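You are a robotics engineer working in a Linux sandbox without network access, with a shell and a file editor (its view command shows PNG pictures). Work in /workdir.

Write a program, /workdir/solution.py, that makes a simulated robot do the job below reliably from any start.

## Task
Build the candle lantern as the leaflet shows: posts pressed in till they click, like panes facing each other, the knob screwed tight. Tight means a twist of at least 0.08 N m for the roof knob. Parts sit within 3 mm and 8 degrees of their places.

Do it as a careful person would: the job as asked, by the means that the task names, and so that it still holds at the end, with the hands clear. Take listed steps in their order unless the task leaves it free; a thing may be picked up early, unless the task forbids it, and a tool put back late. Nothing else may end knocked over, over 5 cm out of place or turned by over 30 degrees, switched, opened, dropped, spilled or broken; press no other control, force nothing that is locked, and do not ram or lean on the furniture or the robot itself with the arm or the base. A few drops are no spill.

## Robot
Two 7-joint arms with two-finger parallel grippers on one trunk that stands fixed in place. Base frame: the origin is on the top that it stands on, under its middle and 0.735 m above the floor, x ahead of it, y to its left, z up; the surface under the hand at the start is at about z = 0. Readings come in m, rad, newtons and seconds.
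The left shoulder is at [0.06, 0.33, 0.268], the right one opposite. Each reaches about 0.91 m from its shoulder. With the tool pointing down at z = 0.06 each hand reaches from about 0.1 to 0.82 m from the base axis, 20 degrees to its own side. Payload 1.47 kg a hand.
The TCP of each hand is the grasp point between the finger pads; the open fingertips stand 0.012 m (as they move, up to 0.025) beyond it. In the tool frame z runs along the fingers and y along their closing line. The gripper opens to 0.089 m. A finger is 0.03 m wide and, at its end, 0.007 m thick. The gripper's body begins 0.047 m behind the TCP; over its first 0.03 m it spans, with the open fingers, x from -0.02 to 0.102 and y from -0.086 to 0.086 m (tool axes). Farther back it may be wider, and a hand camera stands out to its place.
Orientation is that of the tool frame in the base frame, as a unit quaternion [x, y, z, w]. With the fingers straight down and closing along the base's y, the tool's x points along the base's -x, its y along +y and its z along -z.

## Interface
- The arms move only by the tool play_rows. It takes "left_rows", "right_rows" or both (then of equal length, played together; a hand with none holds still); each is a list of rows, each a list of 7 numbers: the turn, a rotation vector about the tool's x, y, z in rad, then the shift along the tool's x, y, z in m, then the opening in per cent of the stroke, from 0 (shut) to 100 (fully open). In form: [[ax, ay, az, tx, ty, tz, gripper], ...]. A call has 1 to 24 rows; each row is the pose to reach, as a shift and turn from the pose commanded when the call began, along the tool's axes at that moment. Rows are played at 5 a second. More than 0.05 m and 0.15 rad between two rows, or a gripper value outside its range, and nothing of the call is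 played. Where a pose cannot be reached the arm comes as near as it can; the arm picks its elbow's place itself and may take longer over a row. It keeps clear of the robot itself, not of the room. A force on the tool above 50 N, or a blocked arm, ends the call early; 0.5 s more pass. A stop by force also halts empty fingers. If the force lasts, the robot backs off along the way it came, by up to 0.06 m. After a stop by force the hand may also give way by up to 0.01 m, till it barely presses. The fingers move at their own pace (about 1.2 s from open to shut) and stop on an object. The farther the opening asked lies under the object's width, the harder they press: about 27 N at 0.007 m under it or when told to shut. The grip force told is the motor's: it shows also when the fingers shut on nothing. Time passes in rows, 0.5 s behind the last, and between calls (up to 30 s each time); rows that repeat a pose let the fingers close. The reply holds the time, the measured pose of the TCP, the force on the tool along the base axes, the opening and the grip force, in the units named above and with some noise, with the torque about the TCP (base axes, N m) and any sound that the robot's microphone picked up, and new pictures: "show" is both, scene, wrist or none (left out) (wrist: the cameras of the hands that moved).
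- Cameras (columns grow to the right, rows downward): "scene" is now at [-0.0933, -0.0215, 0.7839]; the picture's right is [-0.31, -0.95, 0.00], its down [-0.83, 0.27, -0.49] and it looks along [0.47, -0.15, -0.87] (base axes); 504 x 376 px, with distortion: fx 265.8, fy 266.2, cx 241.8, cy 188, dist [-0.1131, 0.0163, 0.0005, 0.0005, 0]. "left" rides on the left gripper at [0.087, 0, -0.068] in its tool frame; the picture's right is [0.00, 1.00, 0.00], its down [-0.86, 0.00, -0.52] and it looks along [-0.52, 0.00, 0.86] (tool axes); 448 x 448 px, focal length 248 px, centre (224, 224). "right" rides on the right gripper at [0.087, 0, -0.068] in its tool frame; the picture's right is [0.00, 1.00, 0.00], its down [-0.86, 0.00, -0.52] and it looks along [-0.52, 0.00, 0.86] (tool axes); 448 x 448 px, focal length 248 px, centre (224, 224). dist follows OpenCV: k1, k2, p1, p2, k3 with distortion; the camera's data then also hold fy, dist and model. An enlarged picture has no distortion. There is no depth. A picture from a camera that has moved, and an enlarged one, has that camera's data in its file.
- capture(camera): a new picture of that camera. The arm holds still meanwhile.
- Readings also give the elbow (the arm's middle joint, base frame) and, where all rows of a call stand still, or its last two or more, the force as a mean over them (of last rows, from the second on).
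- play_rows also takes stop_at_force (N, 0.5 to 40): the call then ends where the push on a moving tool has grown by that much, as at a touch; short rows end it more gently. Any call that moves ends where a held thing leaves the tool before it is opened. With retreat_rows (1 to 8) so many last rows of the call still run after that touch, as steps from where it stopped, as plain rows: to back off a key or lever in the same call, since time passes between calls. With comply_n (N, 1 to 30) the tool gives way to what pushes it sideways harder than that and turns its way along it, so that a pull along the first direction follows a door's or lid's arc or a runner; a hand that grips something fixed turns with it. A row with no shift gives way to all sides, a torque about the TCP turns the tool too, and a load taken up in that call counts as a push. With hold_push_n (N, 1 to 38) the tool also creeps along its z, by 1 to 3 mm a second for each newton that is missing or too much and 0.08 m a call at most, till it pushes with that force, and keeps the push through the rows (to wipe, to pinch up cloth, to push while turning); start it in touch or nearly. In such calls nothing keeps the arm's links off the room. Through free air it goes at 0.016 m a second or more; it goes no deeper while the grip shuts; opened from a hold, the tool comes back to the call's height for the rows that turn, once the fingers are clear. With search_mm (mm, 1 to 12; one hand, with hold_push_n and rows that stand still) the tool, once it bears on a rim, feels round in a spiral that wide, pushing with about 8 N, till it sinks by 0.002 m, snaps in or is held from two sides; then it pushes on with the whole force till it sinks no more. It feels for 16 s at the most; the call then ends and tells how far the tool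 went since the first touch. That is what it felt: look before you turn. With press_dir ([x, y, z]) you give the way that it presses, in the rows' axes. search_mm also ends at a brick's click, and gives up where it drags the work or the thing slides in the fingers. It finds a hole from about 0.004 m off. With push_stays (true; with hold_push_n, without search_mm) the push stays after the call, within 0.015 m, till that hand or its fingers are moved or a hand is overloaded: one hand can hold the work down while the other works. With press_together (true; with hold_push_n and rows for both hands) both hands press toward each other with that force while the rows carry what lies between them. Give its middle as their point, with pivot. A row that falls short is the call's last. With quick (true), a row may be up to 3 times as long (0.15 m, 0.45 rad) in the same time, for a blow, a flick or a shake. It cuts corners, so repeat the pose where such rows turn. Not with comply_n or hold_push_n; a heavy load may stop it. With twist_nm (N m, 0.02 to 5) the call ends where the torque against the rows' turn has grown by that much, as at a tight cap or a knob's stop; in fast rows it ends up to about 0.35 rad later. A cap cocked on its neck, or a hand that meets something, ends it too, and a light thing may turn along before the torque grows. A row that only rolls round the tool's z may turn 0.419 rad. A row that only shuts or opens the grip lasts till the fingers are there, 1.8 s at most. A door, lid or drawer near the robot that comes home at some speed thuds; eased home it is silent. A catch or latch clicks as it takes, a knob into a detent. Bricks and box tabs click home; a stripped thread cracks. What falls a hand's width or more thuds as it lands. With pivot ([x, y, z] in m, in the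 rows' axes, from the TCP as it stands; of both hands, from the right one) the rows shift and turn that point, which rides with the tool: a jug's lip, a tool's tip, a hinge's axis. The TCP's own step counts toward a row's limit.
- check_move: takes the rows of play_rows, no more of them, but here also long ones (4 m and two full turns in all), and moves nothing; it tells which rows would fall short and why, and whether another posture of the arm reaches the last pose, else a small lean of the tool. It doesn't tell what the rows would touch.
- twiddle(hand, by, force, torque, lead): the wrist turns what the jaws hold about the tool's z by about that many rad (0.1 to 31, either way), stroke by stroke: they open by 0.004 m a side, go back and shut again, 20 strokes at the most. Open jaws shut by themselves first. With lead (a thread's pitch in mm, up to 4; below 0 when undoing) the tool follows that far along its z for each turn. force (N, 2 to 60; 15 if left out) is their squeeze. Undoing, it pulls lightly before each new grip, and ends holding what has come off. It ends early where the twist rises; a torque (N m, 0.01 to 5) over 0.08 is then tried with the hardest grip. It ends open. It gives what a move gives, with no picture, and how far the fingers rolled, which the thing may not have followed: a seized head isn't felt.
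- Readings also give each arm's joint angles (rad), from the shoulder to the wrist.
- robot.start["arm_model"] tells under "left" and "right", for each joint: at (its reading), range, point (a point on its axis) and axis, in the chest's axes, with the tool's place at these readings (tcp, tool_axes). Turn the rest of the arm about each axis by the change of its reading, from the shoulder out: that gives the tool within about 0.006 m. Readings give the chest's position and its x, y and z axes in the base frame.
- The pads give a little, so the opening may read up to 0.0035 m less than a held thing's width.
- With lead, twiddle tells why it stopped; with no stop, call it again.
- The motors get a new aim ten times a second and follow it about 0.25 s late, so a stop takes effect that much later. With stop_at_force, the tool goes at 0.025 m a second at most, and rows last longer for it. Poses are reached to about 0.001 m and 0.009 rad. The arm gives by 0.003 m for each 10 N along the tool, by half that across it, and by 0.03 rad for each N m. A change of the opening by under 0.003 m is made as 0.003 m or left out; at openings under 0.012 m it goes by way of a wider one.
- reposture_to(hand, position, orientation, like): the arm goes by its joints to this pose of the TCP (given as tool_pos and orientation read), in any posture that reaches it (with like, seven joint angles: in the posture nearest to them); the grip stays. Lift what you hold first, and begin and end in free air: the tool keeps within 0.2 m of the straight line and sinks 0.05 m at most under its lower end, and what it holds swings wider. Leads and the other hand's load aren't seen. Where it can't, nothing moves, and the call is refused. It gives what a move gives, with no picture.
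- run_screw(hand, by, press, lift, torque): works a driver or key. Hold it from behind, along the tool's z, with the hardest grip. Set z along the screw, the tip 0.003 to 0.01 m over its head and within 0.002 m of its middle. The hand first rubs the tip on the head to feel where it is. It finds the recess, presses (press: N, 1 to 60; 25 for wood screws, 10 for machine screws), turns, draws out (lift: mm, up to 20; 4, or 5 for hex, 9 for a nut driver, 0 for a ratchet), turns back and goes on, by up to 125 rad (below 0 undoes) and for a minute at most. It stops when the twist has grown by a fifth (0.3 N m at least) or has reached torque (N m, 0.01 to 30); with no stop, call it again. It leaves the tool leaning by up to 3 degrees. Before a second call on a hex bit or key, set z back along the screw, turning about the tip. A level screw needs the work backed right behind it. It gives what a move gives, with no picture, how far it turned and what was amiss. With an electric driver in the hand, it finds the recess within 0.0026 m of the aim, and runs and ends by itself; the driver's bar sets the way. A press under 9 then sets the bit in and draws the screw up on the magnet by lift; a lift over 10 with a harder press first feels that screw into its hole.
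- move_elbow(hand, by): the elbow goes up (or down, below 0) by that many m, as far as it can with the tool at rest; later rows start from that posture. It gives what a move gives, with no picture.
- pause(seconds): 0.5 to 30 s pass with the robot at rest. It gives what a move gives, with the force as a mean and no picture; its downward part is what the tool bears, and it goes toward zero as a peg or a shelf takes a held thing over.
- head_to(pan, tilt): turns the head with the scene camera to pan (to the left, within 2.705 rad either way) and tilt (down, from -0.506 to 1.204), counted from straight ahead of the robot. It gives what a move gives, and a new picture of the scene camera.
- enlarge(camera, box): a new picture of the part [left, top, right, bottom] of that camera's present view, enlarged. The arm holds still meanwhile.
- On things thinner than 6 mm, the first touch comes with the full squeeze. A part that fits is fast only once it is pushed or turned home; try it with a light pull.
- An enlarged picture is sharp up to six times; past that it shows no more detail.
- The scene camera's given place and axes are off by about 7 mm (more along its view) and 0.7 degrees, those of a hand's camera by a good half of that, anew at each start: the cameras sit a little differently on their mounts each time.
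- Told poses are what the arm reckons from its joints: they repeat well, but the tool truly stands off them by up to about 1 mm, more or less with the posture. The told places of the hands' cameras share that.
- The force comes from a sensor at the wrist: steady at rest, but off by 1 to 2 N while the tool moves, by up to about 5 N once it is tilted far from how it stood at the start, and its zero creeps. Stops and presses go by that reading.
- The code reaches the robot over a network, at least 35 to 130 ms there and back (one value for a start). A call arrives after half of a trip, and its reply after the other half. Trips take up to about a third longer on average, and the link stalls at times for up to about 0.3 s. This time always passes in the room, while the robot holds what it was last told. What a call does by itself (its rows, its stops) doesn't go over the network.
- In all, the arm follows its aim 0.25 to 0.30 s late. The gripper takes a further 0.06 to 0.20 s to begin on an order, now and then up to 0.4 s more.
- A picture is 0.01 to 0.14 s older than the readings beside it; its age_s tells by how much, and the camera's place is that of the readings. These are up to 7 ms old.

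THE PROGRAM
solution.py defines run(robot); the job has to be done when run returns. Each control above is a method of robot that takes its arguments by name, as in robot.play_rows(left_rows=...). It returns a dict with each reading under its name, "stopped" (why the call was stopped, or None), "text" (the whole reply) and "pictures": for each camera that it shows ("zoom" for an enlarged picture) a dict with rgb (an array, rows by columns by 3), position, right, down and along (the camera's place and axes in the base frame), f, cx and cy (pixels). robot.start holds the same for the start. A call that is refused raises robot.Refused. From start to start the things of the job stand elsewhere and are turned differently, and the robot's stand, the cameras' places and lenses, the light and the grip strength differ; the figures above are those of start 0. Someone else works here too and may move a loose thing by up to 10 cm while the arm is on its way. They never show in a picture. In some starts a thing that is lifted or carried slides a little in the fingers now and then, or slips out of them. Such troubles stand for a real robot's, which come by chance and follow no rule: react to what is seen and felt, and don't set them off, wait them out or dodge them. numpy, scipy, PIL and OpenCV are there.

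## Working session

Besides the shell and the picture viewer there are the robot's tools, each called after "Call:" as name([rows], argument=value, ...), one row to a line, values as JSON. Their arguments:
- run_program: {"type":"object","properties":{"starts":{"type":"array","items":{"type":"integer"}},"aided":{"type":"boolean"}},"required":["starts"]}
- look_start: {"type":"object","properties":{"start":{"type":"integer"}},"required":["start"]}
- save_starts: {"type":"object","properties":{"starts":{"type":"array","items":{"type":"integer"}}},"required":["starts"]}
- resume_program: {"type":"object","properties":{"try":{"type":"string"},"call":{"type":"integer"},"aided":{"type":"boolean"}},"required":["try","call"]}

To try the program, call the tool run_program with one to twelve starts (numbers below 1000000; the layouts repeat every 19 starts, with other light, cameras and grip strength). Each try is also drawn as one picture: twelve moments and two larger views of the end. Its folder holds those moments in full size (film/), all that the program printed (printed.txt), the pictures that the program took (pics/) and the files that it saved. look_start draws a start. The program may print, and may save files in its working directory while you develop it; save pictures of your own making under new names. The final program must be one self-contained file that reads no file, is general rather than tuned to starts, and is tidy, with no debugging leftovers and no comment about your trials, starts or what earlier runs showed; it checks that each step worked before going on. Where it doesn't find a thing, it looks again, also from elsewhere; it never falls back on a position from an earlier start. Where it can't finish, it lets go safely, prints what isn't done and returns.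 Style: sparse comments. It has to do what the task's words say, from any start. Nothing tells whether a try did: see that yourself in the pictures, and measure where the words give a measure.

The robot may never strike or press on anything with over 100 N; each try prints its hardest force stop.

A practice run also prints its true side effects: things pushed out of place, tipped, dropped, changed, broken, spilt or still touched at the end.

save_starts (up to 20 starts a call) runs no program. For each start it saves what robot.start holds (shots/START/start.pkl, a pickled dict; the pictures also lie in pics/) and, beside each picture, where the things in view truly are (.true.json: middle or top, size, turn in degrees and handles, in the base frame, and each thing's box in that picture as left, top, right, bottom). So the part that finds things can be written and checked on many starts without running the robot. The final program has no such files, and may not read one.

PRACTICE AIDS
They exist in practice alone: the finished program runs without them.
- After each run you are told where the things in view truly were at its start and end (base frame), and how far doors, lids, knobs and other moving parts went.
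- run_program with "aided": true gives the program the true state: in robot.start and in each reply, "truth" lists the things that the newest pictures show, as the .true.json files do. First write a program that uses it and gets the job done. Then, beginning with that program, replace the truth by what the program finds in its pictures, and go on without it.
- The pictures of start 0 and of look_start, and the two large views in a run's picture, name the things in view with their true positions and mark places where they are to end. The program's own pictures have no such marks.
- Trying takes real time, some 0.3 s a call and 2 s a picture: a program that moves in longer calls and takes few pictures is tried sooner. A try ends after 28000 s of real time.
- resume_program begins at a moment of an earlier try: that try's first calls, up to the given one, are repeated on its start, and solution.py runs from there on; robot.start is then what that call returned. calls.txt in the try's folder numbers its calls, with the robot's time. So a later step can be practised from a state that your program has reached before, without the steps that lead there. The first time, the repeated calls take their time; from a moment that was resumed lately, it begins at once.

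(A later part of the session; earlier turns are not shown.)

```bash
cd /workdir && cat src/d_arm.py src/e_moves.py src/f_kinds.py src/g_scene.py
```

```text
# ---------------------------------------------------------------- the arms

class Chain:
    """An arm's kinematics, kept to postures with the elbow up and in front of the robot's back."""

    def __init__(self, model, chest):
        self.at = np.array(model["at"])
        self.low, self.high = np.array(model["range"]).T + np.outer((1, -1), [0.1] * 6 + [0.25])
        self.low[3] = 0.7
        self.points = carry(chest, model["point"])
        self.axes = unit(np.array(model["axis"]) @ chest[:3, :3].T)
        self.tool = chest @ pose(model["tcp"], np.array(model["tool_axes"]).T)
        self.shoulder = self.points[0]

    def forward(self, joints):
        T, points, axes = np.eye(4)[None].repeat(len(joints), 0), [], []
        for point, axis, angle in zip(self.points, self.axes, (joints - self.at).T):
            points.append(carry(T, point))
            axes.append(T[:, :3, :3] @ axis)
            R = turn(np.outer(angle, axis))
            T = T @ pose(point - R @ point, R)
        return T @ self.tool, np.stack(points, 1), np.stack(axes, 1)

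    def solve(self, tools, any_roll=False, lenient=False):
        """Joint angles for each tool pose, and how strained they are (inf where out of reach)."""
        joints = np.tile([0, 0.1, 0, 1.7, 0, 1.3, 0.0], (len(tools), 1))
        out = backed(tools, 0.25)[:, :3, 3] - self.shoulder
        joints[:, 0] = np.arctan2(out[:, 1], out[:, 0]) * self.axes[0, 2]
        T, _, axes = self.forward(joints)
        joints[:, 6] = np.arctan2((np.cross(T[:, :3, 0], tools[:, :3, 0]) * axes[:, 6]).sum(1),
                                  (T[:, :3, 0] * tools[:, :3, 0]).sum(1))
        weights = np.array([1, 1, 1, 0.25, 0.25, 0.25])
        for _ in range(16):
            T, points, axes = self.forward(joints)
            miss = step_to(T, tools) * weights
            J = np.concatenate([np.cross(axes, T[:, None, :3, 3] - points), axes], -1) * weights
            J[:, 2] = 0
            damping = (1e-5 + 0.1 * norm(miss) ** 2)[:, None, None] * np.eye(7)
            joints += np.linalg.solve(J @ np.swapaxes(J, 1, 2) + damping, J @ miss[..., None])[..., 0].clip(-0.6, 0.6)
        joints[:, 4:7:2] = wrap(joints[:, 4:7:2])
        spare = np.minimum(joints - self.low, self.high - joints)[:, :6 if any_roll else 7]
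        strain = np.square(np.maximum(0, 1 - spare / 0.4)).sum(1) + 0.2 * np.maximum(0, 0.5 - np.abs(joints[:, 5]))
        allowed = (spare.min(1) > -0.05 * lenient) & (points[:, 3, 0] > -0.04 - 0.015 * lenient)
        return joints, np.where((norm(miss) < 3e-4) & allowed, strain, np.inf)

    def links(self, joints):
        """Centres of the balls that hold the arm from the elbow to the flange."""
        T, points, _ = self.forward(joints)
        forearm = points[:, 3, None] + np.linspace(0, 1, 6)[:, None] * (points[:, 4, None] - points[:, 3, None])
        return np.concatenate([forearm, carry(T, [(0, 0, -0.19), (0, 0, -0.25)])], 1)


def percent(width):
    return float(np.clip(width / STROKE * 100, 0, 100))


class Hand:
    """One arm with its gripper and camera."""

    def __init__(self, robot, side):
        self.robot, self.side, self.reply = robot, side, robot.start
        start = robot.start
        self.chain = Chain(start["arm_model"][side], pose(start["chest position"], np.array(start["chest axes"]).T))
        self.outward = np.sign(self.chain.shoulder[1])
        self.opening = STROKE
        self.mount, self.cast = np.eye(4), np.zeros(3)
        self.offset = np.zeros(3)  # where the tool truly is, less where the arm reckons it to be
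        view = View(start["pictures"][side], self.mount, self.cast)
        self.told_lens, self.f, self.size = inverse(self.tool) @ view.told, view.f, view.size
        self.holding, self.held, self.way_back = None, None, None
        self.parked = False
        self.free, self.sounds = np.zeros(6), ""

    def reading(self, name):
        return np.array(self.reply[f"{self.side}_{name}"], float)

    @property
    def tool(self):
        rotation = Rotation.from_quat(self.reading("orientation")).as_matrix()
        return pose(self.reading("tool_pos") + self.offset, rotation)

    @property
    def lens(self):
        return self.told_lens @ self.mount

    @property
    def load(self):
        return np.r_[self.reading("contact_force"), self.reading("moment")]

    @property
    def push(self):
        """The load over what it was when the tool was last free."""
        return self.load - self.free

    @property
    def width(self):
        return float(self.reading("width"))

    def call(self, name, **arguments):
        try:
            self.reply = {**self.reply, "stopped": None, **getattr(self.robot, name)(**arguments)}
        except self.robot.Refused as refusal:
            raise Trouble(f"{name} was refused: {refusal}") from None
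        self.sounds += " ".join(line for line in self.reply["text"].splitlines() if "heard" in line)
        stopped = self.reply["stopped"] or ""
        if self.holding and ("left the tool" in stopped or self.width < self.opening + 1.2 * MM):
            part, self.holding = self.holding, None
            part.pose, part.lost = self.tool @ self.held, True
            raise Trouble(f"the {part.name} slipped out")
        return stopped

    def play(self, poses, **options):
        """Runs through the poses; returns whether a touch that was asked for ended that."""
        for first in range(0, len(poses), 22):
            moves = inverse(self.tool) @ np.array(poses[first:first + 22])
            rows = [[*map(float, rotvec(M[:3, :3])), *map(float, M[:3, 3]), percent(self.opening)] for M in moves]
            stopped = self.call("play_rows", **{f"{self.side}_rows": rows}, **options)
            if "as much as was asked" in stopped:
                return True
            if stopped:
                raise Trouble(f"the {self.side} arm was stopped: {stopped}")
        return False

    def line(self, goal, stride=0.02, **options):
        return self.play(between(self.tool, goal, stride), **options)

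    def settle(self, goal, within=0.3 * MM):
        for _ in range(3):
            step = step_to(self.tool, goal)
            if norm(step[:3]) < within and norm(step[3:]) < within / 0.1:
                break
            self.play([*between(self.tool, goal, 0.015), goal])

    def reposture(self, tool, joints):
        self.call("reposture_to", hand=self.side, position=(tool[:3, 3] - self.offset).tolist(), like=joints.tolist(),
                  orientation=Rotation.from_matrix(tool[:3, :3]).as_quat().tolist())

    def rest(self):
        self.play([self.tool] * 2)

    def grip(self, width):
        self.opening = width
        self.play([self.tool])

    def look(self, points=None, margin=12 * MM):
        """A picture of what the camera sees now, enlarged around the points if there are any."""
        if points is None:
            self.call("capture", camera=self.side)
        else:
            local = carry(inverse(self.tool @ self.lens), points)
            pixels = (local[:, :2] / np.maximum(local[:, 2:], 0.02) * self.f + self.size / 2).clip(0, self.size)
            side = np.ptp(pixels, axis=0).max() + 2 * margin * self.f / max(local[:, 2].mean(), 0.05)
            side = int(np.clip(side, self.size.min() / 6 + 1, self.size.min()))
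            corner = ((pixels.min(0) + pixels.max(0) - side) / 2).clip(0, self.size - side).astype(int).tolist()
            self.call("enlarge", camera=self.side, box=corner + [c + side for c in corner])
        picture = dict(self.reply["pictures"][self.side if points is None else "zoom"])
        picture["position"] = picture["position"] + self.offset
        return View(picture, self.mount, self.cast, [(gripper(self.width), self.tool)])

    def aimed(self, eye, target, ahead):
        """The tool pose that has the camera look from eye to target, with the fingers toward `ahead`."""
        along = unit(np.subtract(target, eye))
        right = unit(np.cross(ahead, along))
        return pose(eye, np.stack([right, np.cross(along, right), along], -1)) @ inverse(self.lens)


# ---------------------------------------------------------------- getting about

LINK_RADIUS = 0.055
SAG = 25 * MM  # room kept under what is carried, as it may slide in the fingers
TABLE = Shape([block((-500, 1500), (-1000, 1000), (-300, 0))])
MAST = Shape([block((-100, 82), (-48, 48), (0, 120)), block((-100, 40), (-22, 22), (0, 900))])
ARM_FOOT = Shape([block((-75, 75), (-75, 75), (0, 230))])


class Thing:
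    def __init__(self, name, shape, place=None):
        self.name, self.shape, self.pose = name, shape, place
        self.lost, self.vacant = place is None, []

    @property
    def middle(self):
        return carry(self.pose, self.shape.middle)

    @property
    def points(self):
        return carry(self.pose, self.shape.points)

    def around(self, reach):
        return (self.middle[:2] + [[-reach], [reach]]).clip(*WORK_AREA)


def room_for(shape, poses, things):
    return np.min([gap(shape, poses, thing.shape, thing.pose) for thing in things], axis=0)


def room_for_arm(hand, tools, joints, widths, things):
    """The least room around the gripper and the arm at each of the poses."""
    links = hand.chain.links(joints)
    room = np.min([room_for(shape, tools, things) for shape in set(map(gripper, widths))], axis=0)
    for thing in things:
        room = np.minimum(room, thing.shape.distance(carry(inverse(thing.pose), links)).min(1) - LINK_RADIUS)
    return room


def overhead(hand, tool, joints, level):
    """A posture near the given one with the tool at least that high, drawn in or out as the reach needs."""
    outward = unit((tool[:3, 3] - hand.chain.shoulder) * [1, 1, 0])
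    shifts = np.outer([0, -0.02, -0.04, 0.04, -0.07, 0.08, -0.11, -0.16], outward) + UP * max(0, level - tool[2, 3])
    options, strain = hand.chain.solve(shifted(tool, shifts), any_roll=True)
    if not np.isfinite(strain).any():
        return joints
    found = options[np.isfinite(strain).argmax()]
    found[6] = np.clip(joints[6] + wrap(found[6] - joints[6]), hand.chain.low[6], hand.chain.high[6])
    return found


def sweep(hand, stops):
    """Postures along the joints' way through the stops, close enough together to be played as rows."""
    path = [stops[0]]
    for a, b in zip(stops, stops[1:]):
        probe = hand.chain.forward(np.linspace(a, b, 9))[0]
        steps = step_to(probe[:-1], probe[1:])
        count = int(np.ceil(8 * max(norm(steps[:, :3]).max() / 0.03, norm(steps[:, 3:]).max() / 0.125)))
        path += [*np.linspace(a, b, count + 1)[1:], b]


def room_along(hand, stops, things):
    """The room around the arm and what it holds on its way through the stops, and the room that is wanted there."""
    path = sweep(hand, stops)
    path = np.insert(path, range(1, len(path)), (path[1:] + path[:-1]) / 2, axis=0)
    tools = hand.chain.forward(path)[0]
    room = room_for_arm(hand, tools, path, [hand.width] + [hand.opening] * (not hand.holding), things)
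    for sag in (0, SAG) if hand.holding else ():
        room = np.minimum(room, room_for(hand.holding.shape, raised(tools @ hand.held, -sag), things))
    gone = np.r_[0, np.cumsum(norm(np.diff(tools[:, :3, 3], axis=0)))]
    return room, np.minimum(0.025, np.minimum(room[0] + 0.15 * gone, room[-1] + 0.15 * (gone[-1] - gone)) - 2 * MM)


def route(hand, goal, things, high=False):
    """Postures through which the hand, with what it holds, gets to the goal clear of the things."""
    (start, end), strain = hand.chain.solve(np.array([hand.tool, goal]), lenient=True)
    if not np.isfinite(strain[1]):
        raise Trouble(f"the {hand.side} hand cannot reach {goal[:3, 3].round(2)}")
    actual = hand.reading("joint angles")
    start[6] = actual[6] + wrap(start[6] - actual[6])
    if norm(step_to(hand.chain.forward(start[None])[0][0], hand.tool)) > 0.01:
        start = actual

    def candidates(asides):
        if not high:
            yield [start, end]
        for level in (0.3, 0.36, 0.42) if high else (0.14, 0.2, 0.25, 0.3, 0.36, 0.42):
            for aside in asides:
                yield [start, overhead(hand, shifted(hand.tool, aside), start, level),
                       overhead(hand, shifted(goal, aside), end, level), end]

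    for asides in (np.zeros((1, 3)), 0.06 * compass(circuit(6)).T):
        passable = []
        for stops in candidates(asides):
            room, wanted = room_along(hand, stops, things)
            if (room >= wanted).all():
                return stops
            if room.min() > min(3 * MM, room[0] - MM, room[-1] - MM):
                passable.append(((room - wanted).min(), stops))
        if passable:
            return max(passable, key=lambda option: option[0])[1]
    raise Trouble(f"the {hand.side} hand has no clear way to {goal[:3, 3].round(2)}")


def travel(hand, goal, things):
    twisted = abs(hand.reading("joint angles")[2]) > 0.7
    stops = route(hand, goal, things, high=twisted)
    if twisted:
        tools = hand.chain.forward(sweep(hand, stops[:2]))[0]
        hand.play(tools)
        hand.reposture(tools[-1], stops[1])
        stops = stops[1:]
    hand.play(hand.chain.forward(sweep(hand, stops))[0])
    if norm(step_to(hand.tool, goal)) > 0.05:
        raise Trouble(f"the {hand.side} hand fell short of {goal[:3, 3].round(2)}")


# ---------------------------------------------------------------- how each part is taken and where it goes

class Grasps(NamedTuple):
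    """Tool poses in a part's frame, with their costs and the part's width between the jaws."""
    tools: np.ndarray
    costs: np.ndarray
    width: float
    squeeze: float


def grasps(width, heights, spins, depths, leans=(0,), squeeze=7, asides=(0,)):
    """Fingers down the part's axis, spun about it, then leaned about a point `depth` beyond the TCP."""
    tools, costs = zip(*[
        (pose((aside * MM, 0, height * MM)) @ spin(z=angle) @ spin(y=np.pi + lean) @ pose(-UP * depth * MM),
         2 * abs(lean) + 0.05 * (depth - depths[0] + abs(aside)) + 0.01 * abs(height - heights[0]))
        for height, angle, depth, lean, aside in itertools.product(heights, spins, depths, leans, asides)])
    return Grasps(np.array(tools), np.array(costs), width * MM, squeeze * MM)


def both_ways(*angles):
    return [sign * angle for angle in angles for sign in (1, -1)]


def touches(width):
    """Fingertips set on either face of a pane."""
    tools, costs = zip(*[
        (pose((x * MM, 0, (PANE_TOP / 2 + z) * MM)) @ spin(x=face) @ spin(z=angle) @ pose(-1.5 * MM * UP) @ spin(y=lean)
         @ pose((15 * MM * np.sign(lean), 0, -tip_reach(width * MM))), abs(lean) + 0.01 * np.hypot(x, z))
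        for x, z in ((0, 0), (0, 25), (0, -25), (18, 0), (-18, 0)) for face in both_ways(QUARTER)
        for angle in circuit(12) for lean in (0, *both_ways(0.4, 0.8))])
    return Grasps(np.array(tools), np.array(costs), width * MM, 0)


def end_to_end(length, depths, cant):
    """Grasps that close along a round part's axis, or `cant` off it."""
    middle = pose(UP * length * MM / 2)
    tools, costs = zip(*[(middle @ spin(z=angle) @ spin(x=QUARTER) @ spin(x=off) @ spin(z=roll)
                          @ pose((aside * MM, 0, -depth * MM)), 0.05 * (depth - depths[0] + abs(aside)))
                         for angle in circuit(24) for off in (0, -cant, cant) for roll in circuit(2)
                         for depth in depths for aside in (0, -6, 6)])
    return Grasps(np.array(tools), np.array(costs), length * MM, 7 * MM)


class Kind(NamedTuple):
    seats: list         # its places, in the frame of what bears it
    turns: int          # headings in which it fits a seat
    guide: Shape        # what pictures show of the seat's surroundings
    entry: float        # height over the seat at which it begins to go in
    sunk: float         # height under which it surely is in
    upright: Grasps     # grasps to fit it with
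    fallen: Grasps      # grasps to stand it up with, or to offer it to the other hand
    fastening: str = ""
    spare: tuple = ()   # further grasps that only serve to move it


CANDLE_KIND = Kind([pose(UP * BASE_TOP * MM)], 24, BASE, (RING_TOP - BASE_TOP) * MM, 3 * MM,
                   grasps(2 * CANDLE_RADIUS, [12], circuit(24), [19], squeeze=4),
                   grasps(2 * CANDLE_RADIUS, [10], circuit(24), [22, 25], both_ways(0.3, 0.6), squeeze=4))
POST_KIND = Kind(POST_SEATS, 4, BASE, TENON * MM, 6 * MM,
                 grasps(18, [POST_TOP - 57], circuit(4), [12]),
                 grasps(18, [90, 65], circuit(4), [18, 21, 24, 27], both_ways(0.5, 0.8, 1.05, 1.3, QUARTER)),
                 "press")
PANE_KIND = Kind(PANE_SEATS, 2, FRAME, (SHOULDER - TENON) * MM, 25 * MM,
                 grasps(3, [PANE_TOP - 30, PANE_TOP - 14], circuit(2), [12], [0, *both_ways(0.15, 0.3, 0.45, 0.6)],
                        asides=(0, -14, 14)),
                 grasps(2 * PANE_HALF, [45, 30, 60, 18, 70, 80, 9], both_ways(QUARTER),
                        tip_reach(2 * PANE_HALF * MM) / MM - np.array([10, 6, 3, 0]), both_ways(QUARTER), squeeze=5))
PANE_ON_EDGE = grasps(3, [40, 50, 25], circuit(2), [20, 30], [*both_ways(1.2, 1.4, QUARTER, 1.9, 2.3, 2.7), np.pi])
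PANE_TOUCHES = touches(10)
ROOF_KIND = Kind([pose(UP * (BASE_TOP - TENON + SHOULDER) * MM)], 4, FRAME, (POST_TOP - SHOULDER) * MM, 4 * MM,
                 grasps(28, [33], circuit(24), [20]),
                 grasps(28, [35], circuit(24), [22], both_ways(0.3, 0.6)))
KNOB_KIND = Kind([pose(UP * CHIMNEY_TOP * MM)], 24, ROOF, (STUD_TOP - CHIMNEY_TOP) * MM, 8.3 * MM,
                 grasps(2 * KNOB_RADIUS, [20], circuit(24), [16]),
                 grasps(2 * KNOB_RADIUS, [20], circuit(24), [15, 19, 23], both_ways(0.3, 0.55, 0.8, 1.05, 1.4)),
                 "screw", (end_to_end(KNOB_TOP, [16, 19], 0.3),
                           grasps(2 * KNOB_RADIUS, [17], circuit(36), [20, 23], both_ways(2.1, 2.3, 2.5))))


class Part(Thing):
    def __init__(self, name, shape, kind, host):
        super().__init__(name, shape)
        self.kind, self.host = kind, host
        self.seat = None
        self.tried = []
        self.fastened = not kind.fastening


# ---------------------------------------------------------------- the scene

class Scene:
    """What is known of the things on the table."""

    def __init__(self, hands):
        self.table = Thing("table", TABLE, pose())
        self.board, self.leaflet, self.base = Thing("board", BOARD), Thing("leaflet", LEAFLET), Thing("base", BASE)
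        self.candle = Part("candle", CANDLE, CANDLE_KIND, self.base)
        self.posts = [Part("post", POST, POST_KIND, self.base) for _ in POST_SEATS]
        self.panes = [Part(name, shape, PANE_KIND, self.base)
                      for name, shape in (("orange pane", ORANGE_PANE), ("white pane", WHITE_PANE)) for _ in range(2)]
        self.roof = Part("roof", ROOF, ROOF_KIND, self.base)
        self.knob = Part("knob", KNOB, KNOB_KIND, self.roof)
        self.parts = [self.candle, *self.posts, *self.panes, self.roof, self.knob]
        self.giver = Thing("hand that offers a pane", None)
        self.fixtures = [self.giver, Thing("mast", MAST, pose())]
        self.fixtures += [Thing("arm", ARM_FOOT, pose(hand.chain.shoulder * [1, 1, 0])) for hand in hands]

    def obstacles(self, *without):
        things = [self.table, self.board, self.leaflet, self.base, *self.parts, *self.fixtures]
        return [thing for thing in things if thing.pose is not None and thing not in without]

    def sights(self, *without):
        """The shapes that can hide something in a picture, with their poses."""
        return [(thing.shape, thing.pose) for thing in self.obstacles(self.table, self.board, *without)
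                if not thing.lost]

    def note_holders(self):
        """Adds the cleats, the rack and the stands, which are where the parts in them stand."""
        holders = [(CLEATS, self.base.pose, yaw_of(self.base.pose))]
        holders += [(RACK, post.pose, yaw_of(self.board.pose)) for post in self.posts if not post.lost]
        holders += [(STAND, pane.pose, yaw_of(pane.pose)) for pane in self.panes if not pane.lost]
        for shape, place, yaw in holders:
            if tilt_of(place) < 10 * DEG:
                self.fixtures.append(Thing("holder", shape, flat([*place[:2, 3], BOARD_TOP * MM], yaw)))

    def move_host(self, host, place):
        host.pose = place
        for part in self.parts:
            if part.host is host and part.seat is not None:
                self.move_host(part, place @ part.seat)

    def free_seats(self, part):
        """The poses in its host's frame that are open to the part."""
        seats = part.kind.seats
        for other in self.parts:
            if other.kind is part.kind and other.seat is not None:
                seats = [seat for seat in seats if norm((seat - other.seat)[:3, 3]) > MM]
                if part in self.panes:
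                    alike = other.shape is part.shape
                    seats = [seat for seat in seats if (norm((seat + other.seat)[:2, 3]) < MM) == alike]
        return np.array([seat @ spin(z=angle) for seat in seats for angle in circuit(part.kind.turns)])

    def seat_poses(self, part):
        return [] if part.host.lost else list(part.host.pose @ self.free_seats(part)[::part.kind.turns])

    def seat_under(self, part, begun=False):
        """The free seat that the part is in (or has at least begun to enter), or None."""
        seats = self.free_seats(part)
        here = inverse(part.host.pose) @ part.pose
        point = np.zeros(3) if begun else part.shape.middle
        off = carry(here, point) - carry(seats, point)
        off[:, 2] -= np.clip(off[:, 2], 0, begun * (part.kind.entry - 3 * MM))
        turned = norm(step_to(seats, here)[:, 3:]) if part.kind.turns < 24 else np.full(len(seats), tilt_of(here))
        k = np.argmin(norm(off) + 0.02 * turned)
        debug('   seat', part.name, begun, 'off %s turned %.1f' % (np.round(off[k] / MM, 1), turned[k] / DEG))
        return seats[k] if norm(off[k]) < 2.5 * MM and turned[k] < (10 if begun else 6) * DEG else None

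    def free_spots(self, part):
        """Clear places near the base, best on the board."""
        spots = np.array([(x, y, 0) for x in np.arange(0.19, 0.6, 0.025) for y in np.arange(-0.3, 0.3, 0.025)])
        spots[:, 2] = self.ground(spots)
        room = np.min([thing.shape.distance(carry(inverse(thing.pose), spots + 5 * MM * UP))
                       for thing in self.obstacles(part, self.table, self.board)], axis=0)
        room = np.minimum(room, np.abs(self.off_board(spots))) - part.shape.radius
        merit = np.minimum(room, 0.07) - 0.1 * norm(spots - self.base.middle) + 0.03 * (spots[:, 2] > 0)
        merit[room < 0.015] = -np.inf
        chosen = []
        while len(chosen) < 4 and np.isfinite(merit.max()):
            chosen.append(spots[merit.argmax()])
            merit[norm(spots - chosen[-1]) < 0.1] = -np.inf
        return chosen

    def off_board(self, points):
        return (np.abs(carry(inverse(self.board.pose), points)[..., :2]) - BOARD.points.max(0)[:2]).max(-1)

    def ground(self, points):
        return np.zeros(points.shape[:-1]) if self.board.lost else BOARD_TOP * MM * (self.off_board(points) < 0)

    def settled(self, thing, poses, slack=0.0):
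        """The poses lifted or lowered till they are no more than `slack` above the board or the table."""
        points = carry(poses, thing.shape.skin)
        room = (points[..., 2] - (0 if thing in (self.board, self.leaflet) else self.ground(points))).min(-1)
        return raised(poses, np.clip(room, 0, slack) - room)

    def hope(self, thing, poses):
        """Below 1 where a close look has missed the thing before."""
        middles = carry(poses, thing.shape.middle)
        return 0.3 ** sum(norm(middles - spot) < 0.04 for spot in thing.vacant)

    def guesses(self, thing, evidence, area, slack):
        """A few unlike poses within the area that the colours suggest, on the board and off it."""
        shape = thing.shape
        stride = np.clip(np.ptp(shape.points[:, 0]) / 6, 5 * MM, 30 * MM)
        xs, ys = (np.arange(low, high + MM, stride) for low, high in area.T)
        grid = np.array(list(itertools.product(xs, ys, np.arange(0, slack + MM, 0.02))))
        for level in np.unique(self.ground(grid)):
            spots, poses = grid[self.ground(grid) == level] + level * UP, []
            for rest in shape.rests:
                origin = -carry(rest, shape.middle) * [1, 1, 0] - UP * carry(rest, shape.points)[:, 2].min()
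                tried = shifted(rest, spots + origin)
                poses += list(tried[np.argsort(-evidence.promise(tried, 13))[:60]])
            poses = np.array(poses)
            gains, middles = evidence.promise(poses) * self.hope(thing, poses), carry(poses, shape.middle)
            least = max(0, gains.max() / 2)
            for _ in range(8 if thing is self.knob else 4):
                k = gains.argmax()
                if gains[k] <= least:
                    break
                yield poses[k]
                alike = poses[:, :3, 2] @ poses[k, :3, 2] > 0.6
                gains[alike & (norm(middles - middles[k]) < 0.7 * shape.radius)] = 0

    def credit(self, thing, T, views):
        """Below 1 for a pose that is mostly hidden; 0 for one inside another thing."""
        shape, others = thing.shape, self.sights(thing)
        inner = carry(T, shape.middle + 0.6 * (shape.skin - shape.middle))
        if any((other.distance(carry(inverse(place), inner)) < -MM).mean() > 0.4 for other, place in others
               if other not in (CLEATS, RACK, STAND, LEAFLET)):
            return 0
        seen, whole = (sum(len(visible_edges(view, shape, T, view.camera, hiding)) for view in views)
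                       for hiding in (others, ()))
        return min(1, 2 * seen / max(whole, 1))

    def find(self, thing, views, area=WORK_AREA, slack=0.0, hints=(), least_support=0.15):
        """Looks for the thing in the views; returns whether it is there."""
        shape, others = thing.shape, self.sights(thing)
        evidence = Evidence(views, shape, others)
        loose = thing in self.parts
        reach = np.clip(shape.radius / 5, 4 * MM, 20 * MM)
        spreads = [(reach, reach, 0, 0, 0, 0.2)] + [(reach, reach, 3 * MM, 0.2, 0.2, 0.2)] * loose
        doubt = [max(2, shape.radius / MM / 12)] * 2 + [2 * loose, 4 * loose, 4 * loose, 4]
        guesses = [evidence.improve(T, spread, lambda poses: self.settled(thing, poses, slack))
                   for T in self.guesses(thing, evidence, area, slack) for spread in spreads]

        def judged(T):
            T, support = refine(views, shape, T, doubt, others)
            support *= self.credit(thing, T, views)
            gain, seen = np.ravel(evidence.rate(T[None]))
            debug('     find', thing.name, show(T), 'gain %.0f ratio %.2f support %.2f' % (gain * 1e6, gain / (seen + 1e-9), support), _B.setdefault('supports', {}).update({T.tobytes(): support}) or '', level=2)
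            borne_out = gain >= 0.05 * seen and support > least_support
            return borne_out * support ** 2 * (gain + 0.2 * shape.radius ** 2) * self.hope(thing, T), T

        best, most, rivals = None, 0, [*hints, *guesses]
        while rivals:
            merit, T = max(map(judged, rivals), key=lambda option: option[0])
            if merit <= 1.02 * most:
                break
            best, most, rivals = T, merit, [T @ twin for twin in shape.twins]
            debug(None, _B.update(support=_B['supports'][T.tobytes()]))
        if best is not None:
            if thing in self.panes and tilt_of(best) > 20 * DEG and hangs_down(views, best):
                best = best @ pose(PANE_TOP * MM * UP) @ spin(y=np.pi)
            thing.pose, thing.lost = self.settled(thing, best, np.inf), False
            debug('   found', thing.name, show(thing.pose), 'support %.2f' % _B['support'], versus(thing))
        sketch('find_' + thing.name, views, [(shape, best)], others)
        return best is not None
```

```bash
cd /workdir && cat src/h_plans.py
```

```text
# ---------------------------------------------------------------- plans

LEAST_ROOM = 0.4 * MM
LIFT = 25 * MM
HOVER = 15 * MM
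RELEASE = 12 * MM
CHANGE_OF_HANDS = 1.0
FIT, SET_DOWN, HAND_OVER, SLIDE = "fit", "set down", "hand over", "slide"


class Way(NamedTuple):
    """Grasps and places to choose among."""
    aim: str
    hands: list
    family: Grasps
    host: Thing
    places: list        # in the host's frame
    entry: float = 0    # how far over its place the part may first touch


class Plan(NamedTuple):
    cost: float
    aim: str
    hand: Hand
    grasp: np.ndarray   # the tool in the part's frame
    width: float
    squeeze: float
    opening: float
    run_up: float
    host: Thing
    place: np.ndarray
    entry: float


def run_up(part, grasp, width):
    """How far behind the grasp the fingertips are clear of the part."""
    nearest = carry(inverse(grasp), part.shape.points)[..., 2].min(-1)
    return np.clip(tip_reach(width) - nearest + 0.02, 0.045, 0.09)


def effort(hand, stops, widths, things):
    """What it costs to have the hand at all of the stops (stop, option, 4, 4); inf where it can't be."""
    joints, strain = zip(*[hand.chain.solve(tools) for tools in stops])
    cost = np.mean(strain, axis=0) + 0.08 * norm(joints[0] - hand.reading("joint angles"))
    for tools, angles in zip(stops, joints):
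        able = np.flatnonzero(np.isfinite(cost))
        if len(able):
            room = room_for_arm(hand, tools[able], angles[able], widths, things)
            cost[able] += np.where(room > LEAST_ROOM, np.square(np.maximum(0, 1.5 - room / 0.01)), np.inf)
    return cost


def best_plan(scene, hand, part, way, margin):
    family, places = way.family, np.array(way.places)
    things, staying = scene.obstacles(part), scene.obstacles(part, scene.giver)
    opening = min(family.width + 2 * margin, STROKE - 6 * MM)
    back = run_up(part, family.tools, family.width)
    picks = part.pose @ family.tools
    lift = LIFT + SAG if scene.giver.pose is None else 0
    stops = np.array([picks, backed(picks, back / 2), backed(picks, back), raised(picks, lift)])
    downward, costs = picks[:, 2, 2] < -0.2, np.full(len(picks), np.inf)
    if downward.any():
        costs[downward] = family.costs[downward] + effort(hand, stops[:, downward], [family.width, opening], things)
    for tool in part.tried:
        costs += 1.5 * (norm(step_to(tool, picks) * [40, 40, 40, 2, 2, 2]) < 1)
    g, p = (index.ravel() for index in np.meshgrid(np.argsort(costs)[:100], np.arange(len(places))))
    drops = way.host.pose @ places[p] @ family.tools[g]
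    usable = np.isfinite(costs[g]) & (drops[:, 2, 2] < 0.1)
    if way.aim == HAND_OVER:
        usable &= drops[:, 1, 2] * hand.outward < -0.3
    if not usable.any():
        return None
    g, p, drops = g[usable], p[usable], drops[usable]
    joints, strain = hand.chain.solve(drops)
    rough = costs[g] + strain + 0.08 * norm(joints - hand.chain.solve(picks)[0][g])
    if part in scene.posts:
        rough -= 0.5 * norm(drops[:, :2, 3] - hand.chain.shoulder[:2])
    order = np.argsort(rough)[:np.isfinite(rough).sum()][:480]
    for first in range(0, len(order), 60):
        k = order[first:first + 60]
        stops = [drops[k], backed(drops[k], back[g[k]]), raised(drops[k], way.entry + HOVER + SAG)]
        if way.aim == SLIDE:
            stops += [nudged(drops[k], share * step_to(drops[k], picks[g[k]])) for share in (0.2, 0.4, 0.6, 0.8)]
        total = rough[k] + effort(hand, stops, [family.width, min(opening, family.width + RELEASE)], staying)
        if np.isfinite(total.min()):
            best = k[total.argmin()]
            return Plan(total.min() + CHANGE_OF_HANDS * hand.parked, way.aim, hand, family.tools[g[best]], family.width,
                        family.squeeze, opening, back[g[best]], way.host, places[p[best]], way.entry)
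    return None


def first_plan(scene, part, ways):
    for way, margin in ((way, margin) for way in ways if len(way.places) for margin in (10 * MM, 4 * MM)):
        plans = [best_plan(scene, hand, part, way, margin) for hand in way.hands]
        debug('   plans', way.aim, margin, [plan and round(float(plan.cost), 2) for plan in plans], level=2)
        if any(plans):
            return min(filter(None, plans), key=lambda plan: plan.cost)
    return None


def ways_onward(scene, hands, part, seats):
    """Ways to fit the part, then ways to get it upright."""
    kind = part.kind
    yield Way(FIT, hands, kind.upright, part.host, seats, kind.entry)
    if part in scene.panes:
        for hand in sorted(hands, key=lambda hand: norm(part.middle - hand.chain.shoulder)):
            offers = [pose((0.42, hand.outward * 0.04, 0.25)) @ spin(x=hand.outward * tilt) @ spin(z=angle)
                      for tilt, count in ((QUARTER / 2, 4), (QUARTER, 2)) for angle in circuit(count) + QUARTER]
            yield from (Way(HAND_OVER, [hand], family, scene.table, offers) for family in (PANE_ON_EDGE, kind.fallen))
    elif part in scene.posts:
        yield Way(SET_DOWN, hands, kind.fallen, part.host, seats, kind.entry)
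    else:
        spots = [flat(spot, angle) for spot in scene.free_spots(part) for angle in circuit(8)]
        yield Way(SET_DOWN, hands, kind.fallen, scene.table, spots)


def plan_from(place, scene, hands, part, seats):
    """The plan that there would be for the part if it lay at that place."""
    here, part.pose = part.pose, place
    plan = first_plan(scene, part, ways_onward(scene, hands, part, seats))
    part.pose = here
    return plan


def plan_removal(scene, hands, part, seats):
    """A plan to lay the part in a clear place from which there is a way onward; an upended knob goes on its side."""
    upended = part is scene.knob and tilt_of(part.pose) > 115 * DEG
    for attitudes in [[spin(x=95 * DEG) @ spin(z=roll) for roll in circuit(9)]] * int(upended) + [[part.pose]]:
        places = [scene.settled(part, flat(spot, angle) @ shifted(attitude, -carry(attitude, part.shape.middle)))
                  for spot in scene.free_spots(part) for angle in circuit(6) for attitude in attitudes]
        options = []
        for _ in range(1 if upended else 10):
            plan = first_plan(scene, part, [Way(SET_DOWN, hands, family, scene.table, places)
                                            for family in (part.kind.upright, part.kind.fallen, *part.kind.spare)])
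            if plan is None:
                break
            onward = plan if upended else plan_from(plan.place, scene, hands, part, seats)
            options += [(plan.cost + onward.cost, plan)] if onward else []
            places = [place for place in places if not np.allclose(place, plan.place)]
        if options:
            return min(options, key=lambda option: option[0])[1]
    return None


def plan_slide(scene, hands, part, seats):
    """A plan to draw a lying pane to a roomier place, if possible to one where it can be taken."""
    shape, things = part.shape, scene.obstacles(part, scene.table, scene.board)
    normal = part.pose[:3, 1] * np.sign(part.pose[2, 1])
    levelling = np.r_[0, 0, 0, unit(np.cross(normal, UP)) * np.arccos(min(1, normal[2]))]
    start = scene.settled(part, nudged(part.pose, levelling, shape.middle))
    steps = np.array([[*(far * compass(way)), 0, 0, angle] for way in circuit(16) for far in (0.03, 0.06, 0.1, 0.15)
                      for angle in (0, *both_ways(0.3, 0.7))])
    paths = [scene.settled(part, nudged(start, share * steps, shape.middle)) for share in np.linspace(0.125, 1, 8)]
    room, ends = np.array([room_for(shape, poses, things) for poses in paths]), paths[-1]
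    reach = np.min([norm(carry(ends, shape.middle) - hand.chain.shoulder) for hand in hands], axis=0)
    costs = (norm(steps[:, :3]) * (4 + 40 * (room < 0).mean(0)) + 0.5 * np.abs(steps[:, 5]) - 25 * room[-1]
             + 15 * np.maximum(0, reach - 0.68))
    costs[np.max(paths, axis=0)[:, 2, 3] > start[2, 3] + MM] = np.inf
    ends = ends[np.argsort(costs)[:min(40, np.isfinite(costs).sum())]]
    useful = (end for end in ends if plan_from(end, scene, hands, part, seats))
    return first_plan(scene, part, (Way(SLIDE, hands, PANE_TOUCHES, scene.table, [end])
                                    for end in itertools.chain(useful, ends[:5])))


def choose_plan(scene, hands, part, seats):
    detour = plan_slide if part in scene.panes else plan_removal
    plan = plan_from(part.pose, scene, hands, part, seats) or detour(scene, hands, part, seats)
    if plan is None:
        raise Trouble(f"no hand can get at the {part.name}")
    part.tried.append(part.pose @ plan.grasp)
    return plan


def vantage(scene, hand, part, distance, earlier):
    """The cost and the tool pose of a good view of the part, unlike the earlier ones."""
    ways = np.array([np.cos(tilt) * UP + np.sin(tilt) * compass(a) for tilt in (0.3, 0.55, 0.8) for a in circuit(10)])
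    places, normals, _, _ = part.shape.surface(60)
    places, normals = carry(part.pose, places), normals @ part.pose[:3, :3].T
    shown = []
    for way in ways:
        eye = part.middle + distance * way
        hidden = np.any([blocked(carry(inverse(place), eye), carry(inverse(place), places), shape.bulk, -MM)
                         for shape, place in scene.sights(part)], axis=0)
        shown.append(np.maximum(0, normals @ way)[~hidden].sum())
    costs = 2.5 * (1 - np.array(shown) / max(*shown, 1e-9))
    for view in earlier:
        costs += 12 * np.maximum(0, ways @ unit(view.camera[:3, 3] - part.middle) - 0.65)
    way, ahead, reach = (grid.ravel() for grid in np.meshgrid(range(len(ways)), circuit(8), (1, 1.3)))
    tools = hand.aimed(part.middle + (distance * reach)[:, None] * ways[way], part.middle, compass(ahead).T)
    joints, strain = hand.chain.solve(tools)
    costs = costs[way] + strain + 2 * (reach - 1) + tilt_of(tools @ spin(y=np.pi)) ** 2
    costs += CHANGE_OF_HANDS if hand.parked else 0.25 * norm(joints - hand.reading("joint angles"))
    order = np.argsort(costs)[:np.isfinite(costs).sum()]
    for first in range(0, len(order), 30):
        k = order[first:first + 30]
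        clear = k[room_for_arm(hand, tools[k], joints[k], [STROKE], scene.obstacles()) > 0.025]
        if len(clear):
            return costs[clear[0]], tools[clear[0]]
    return np.inf, None
```

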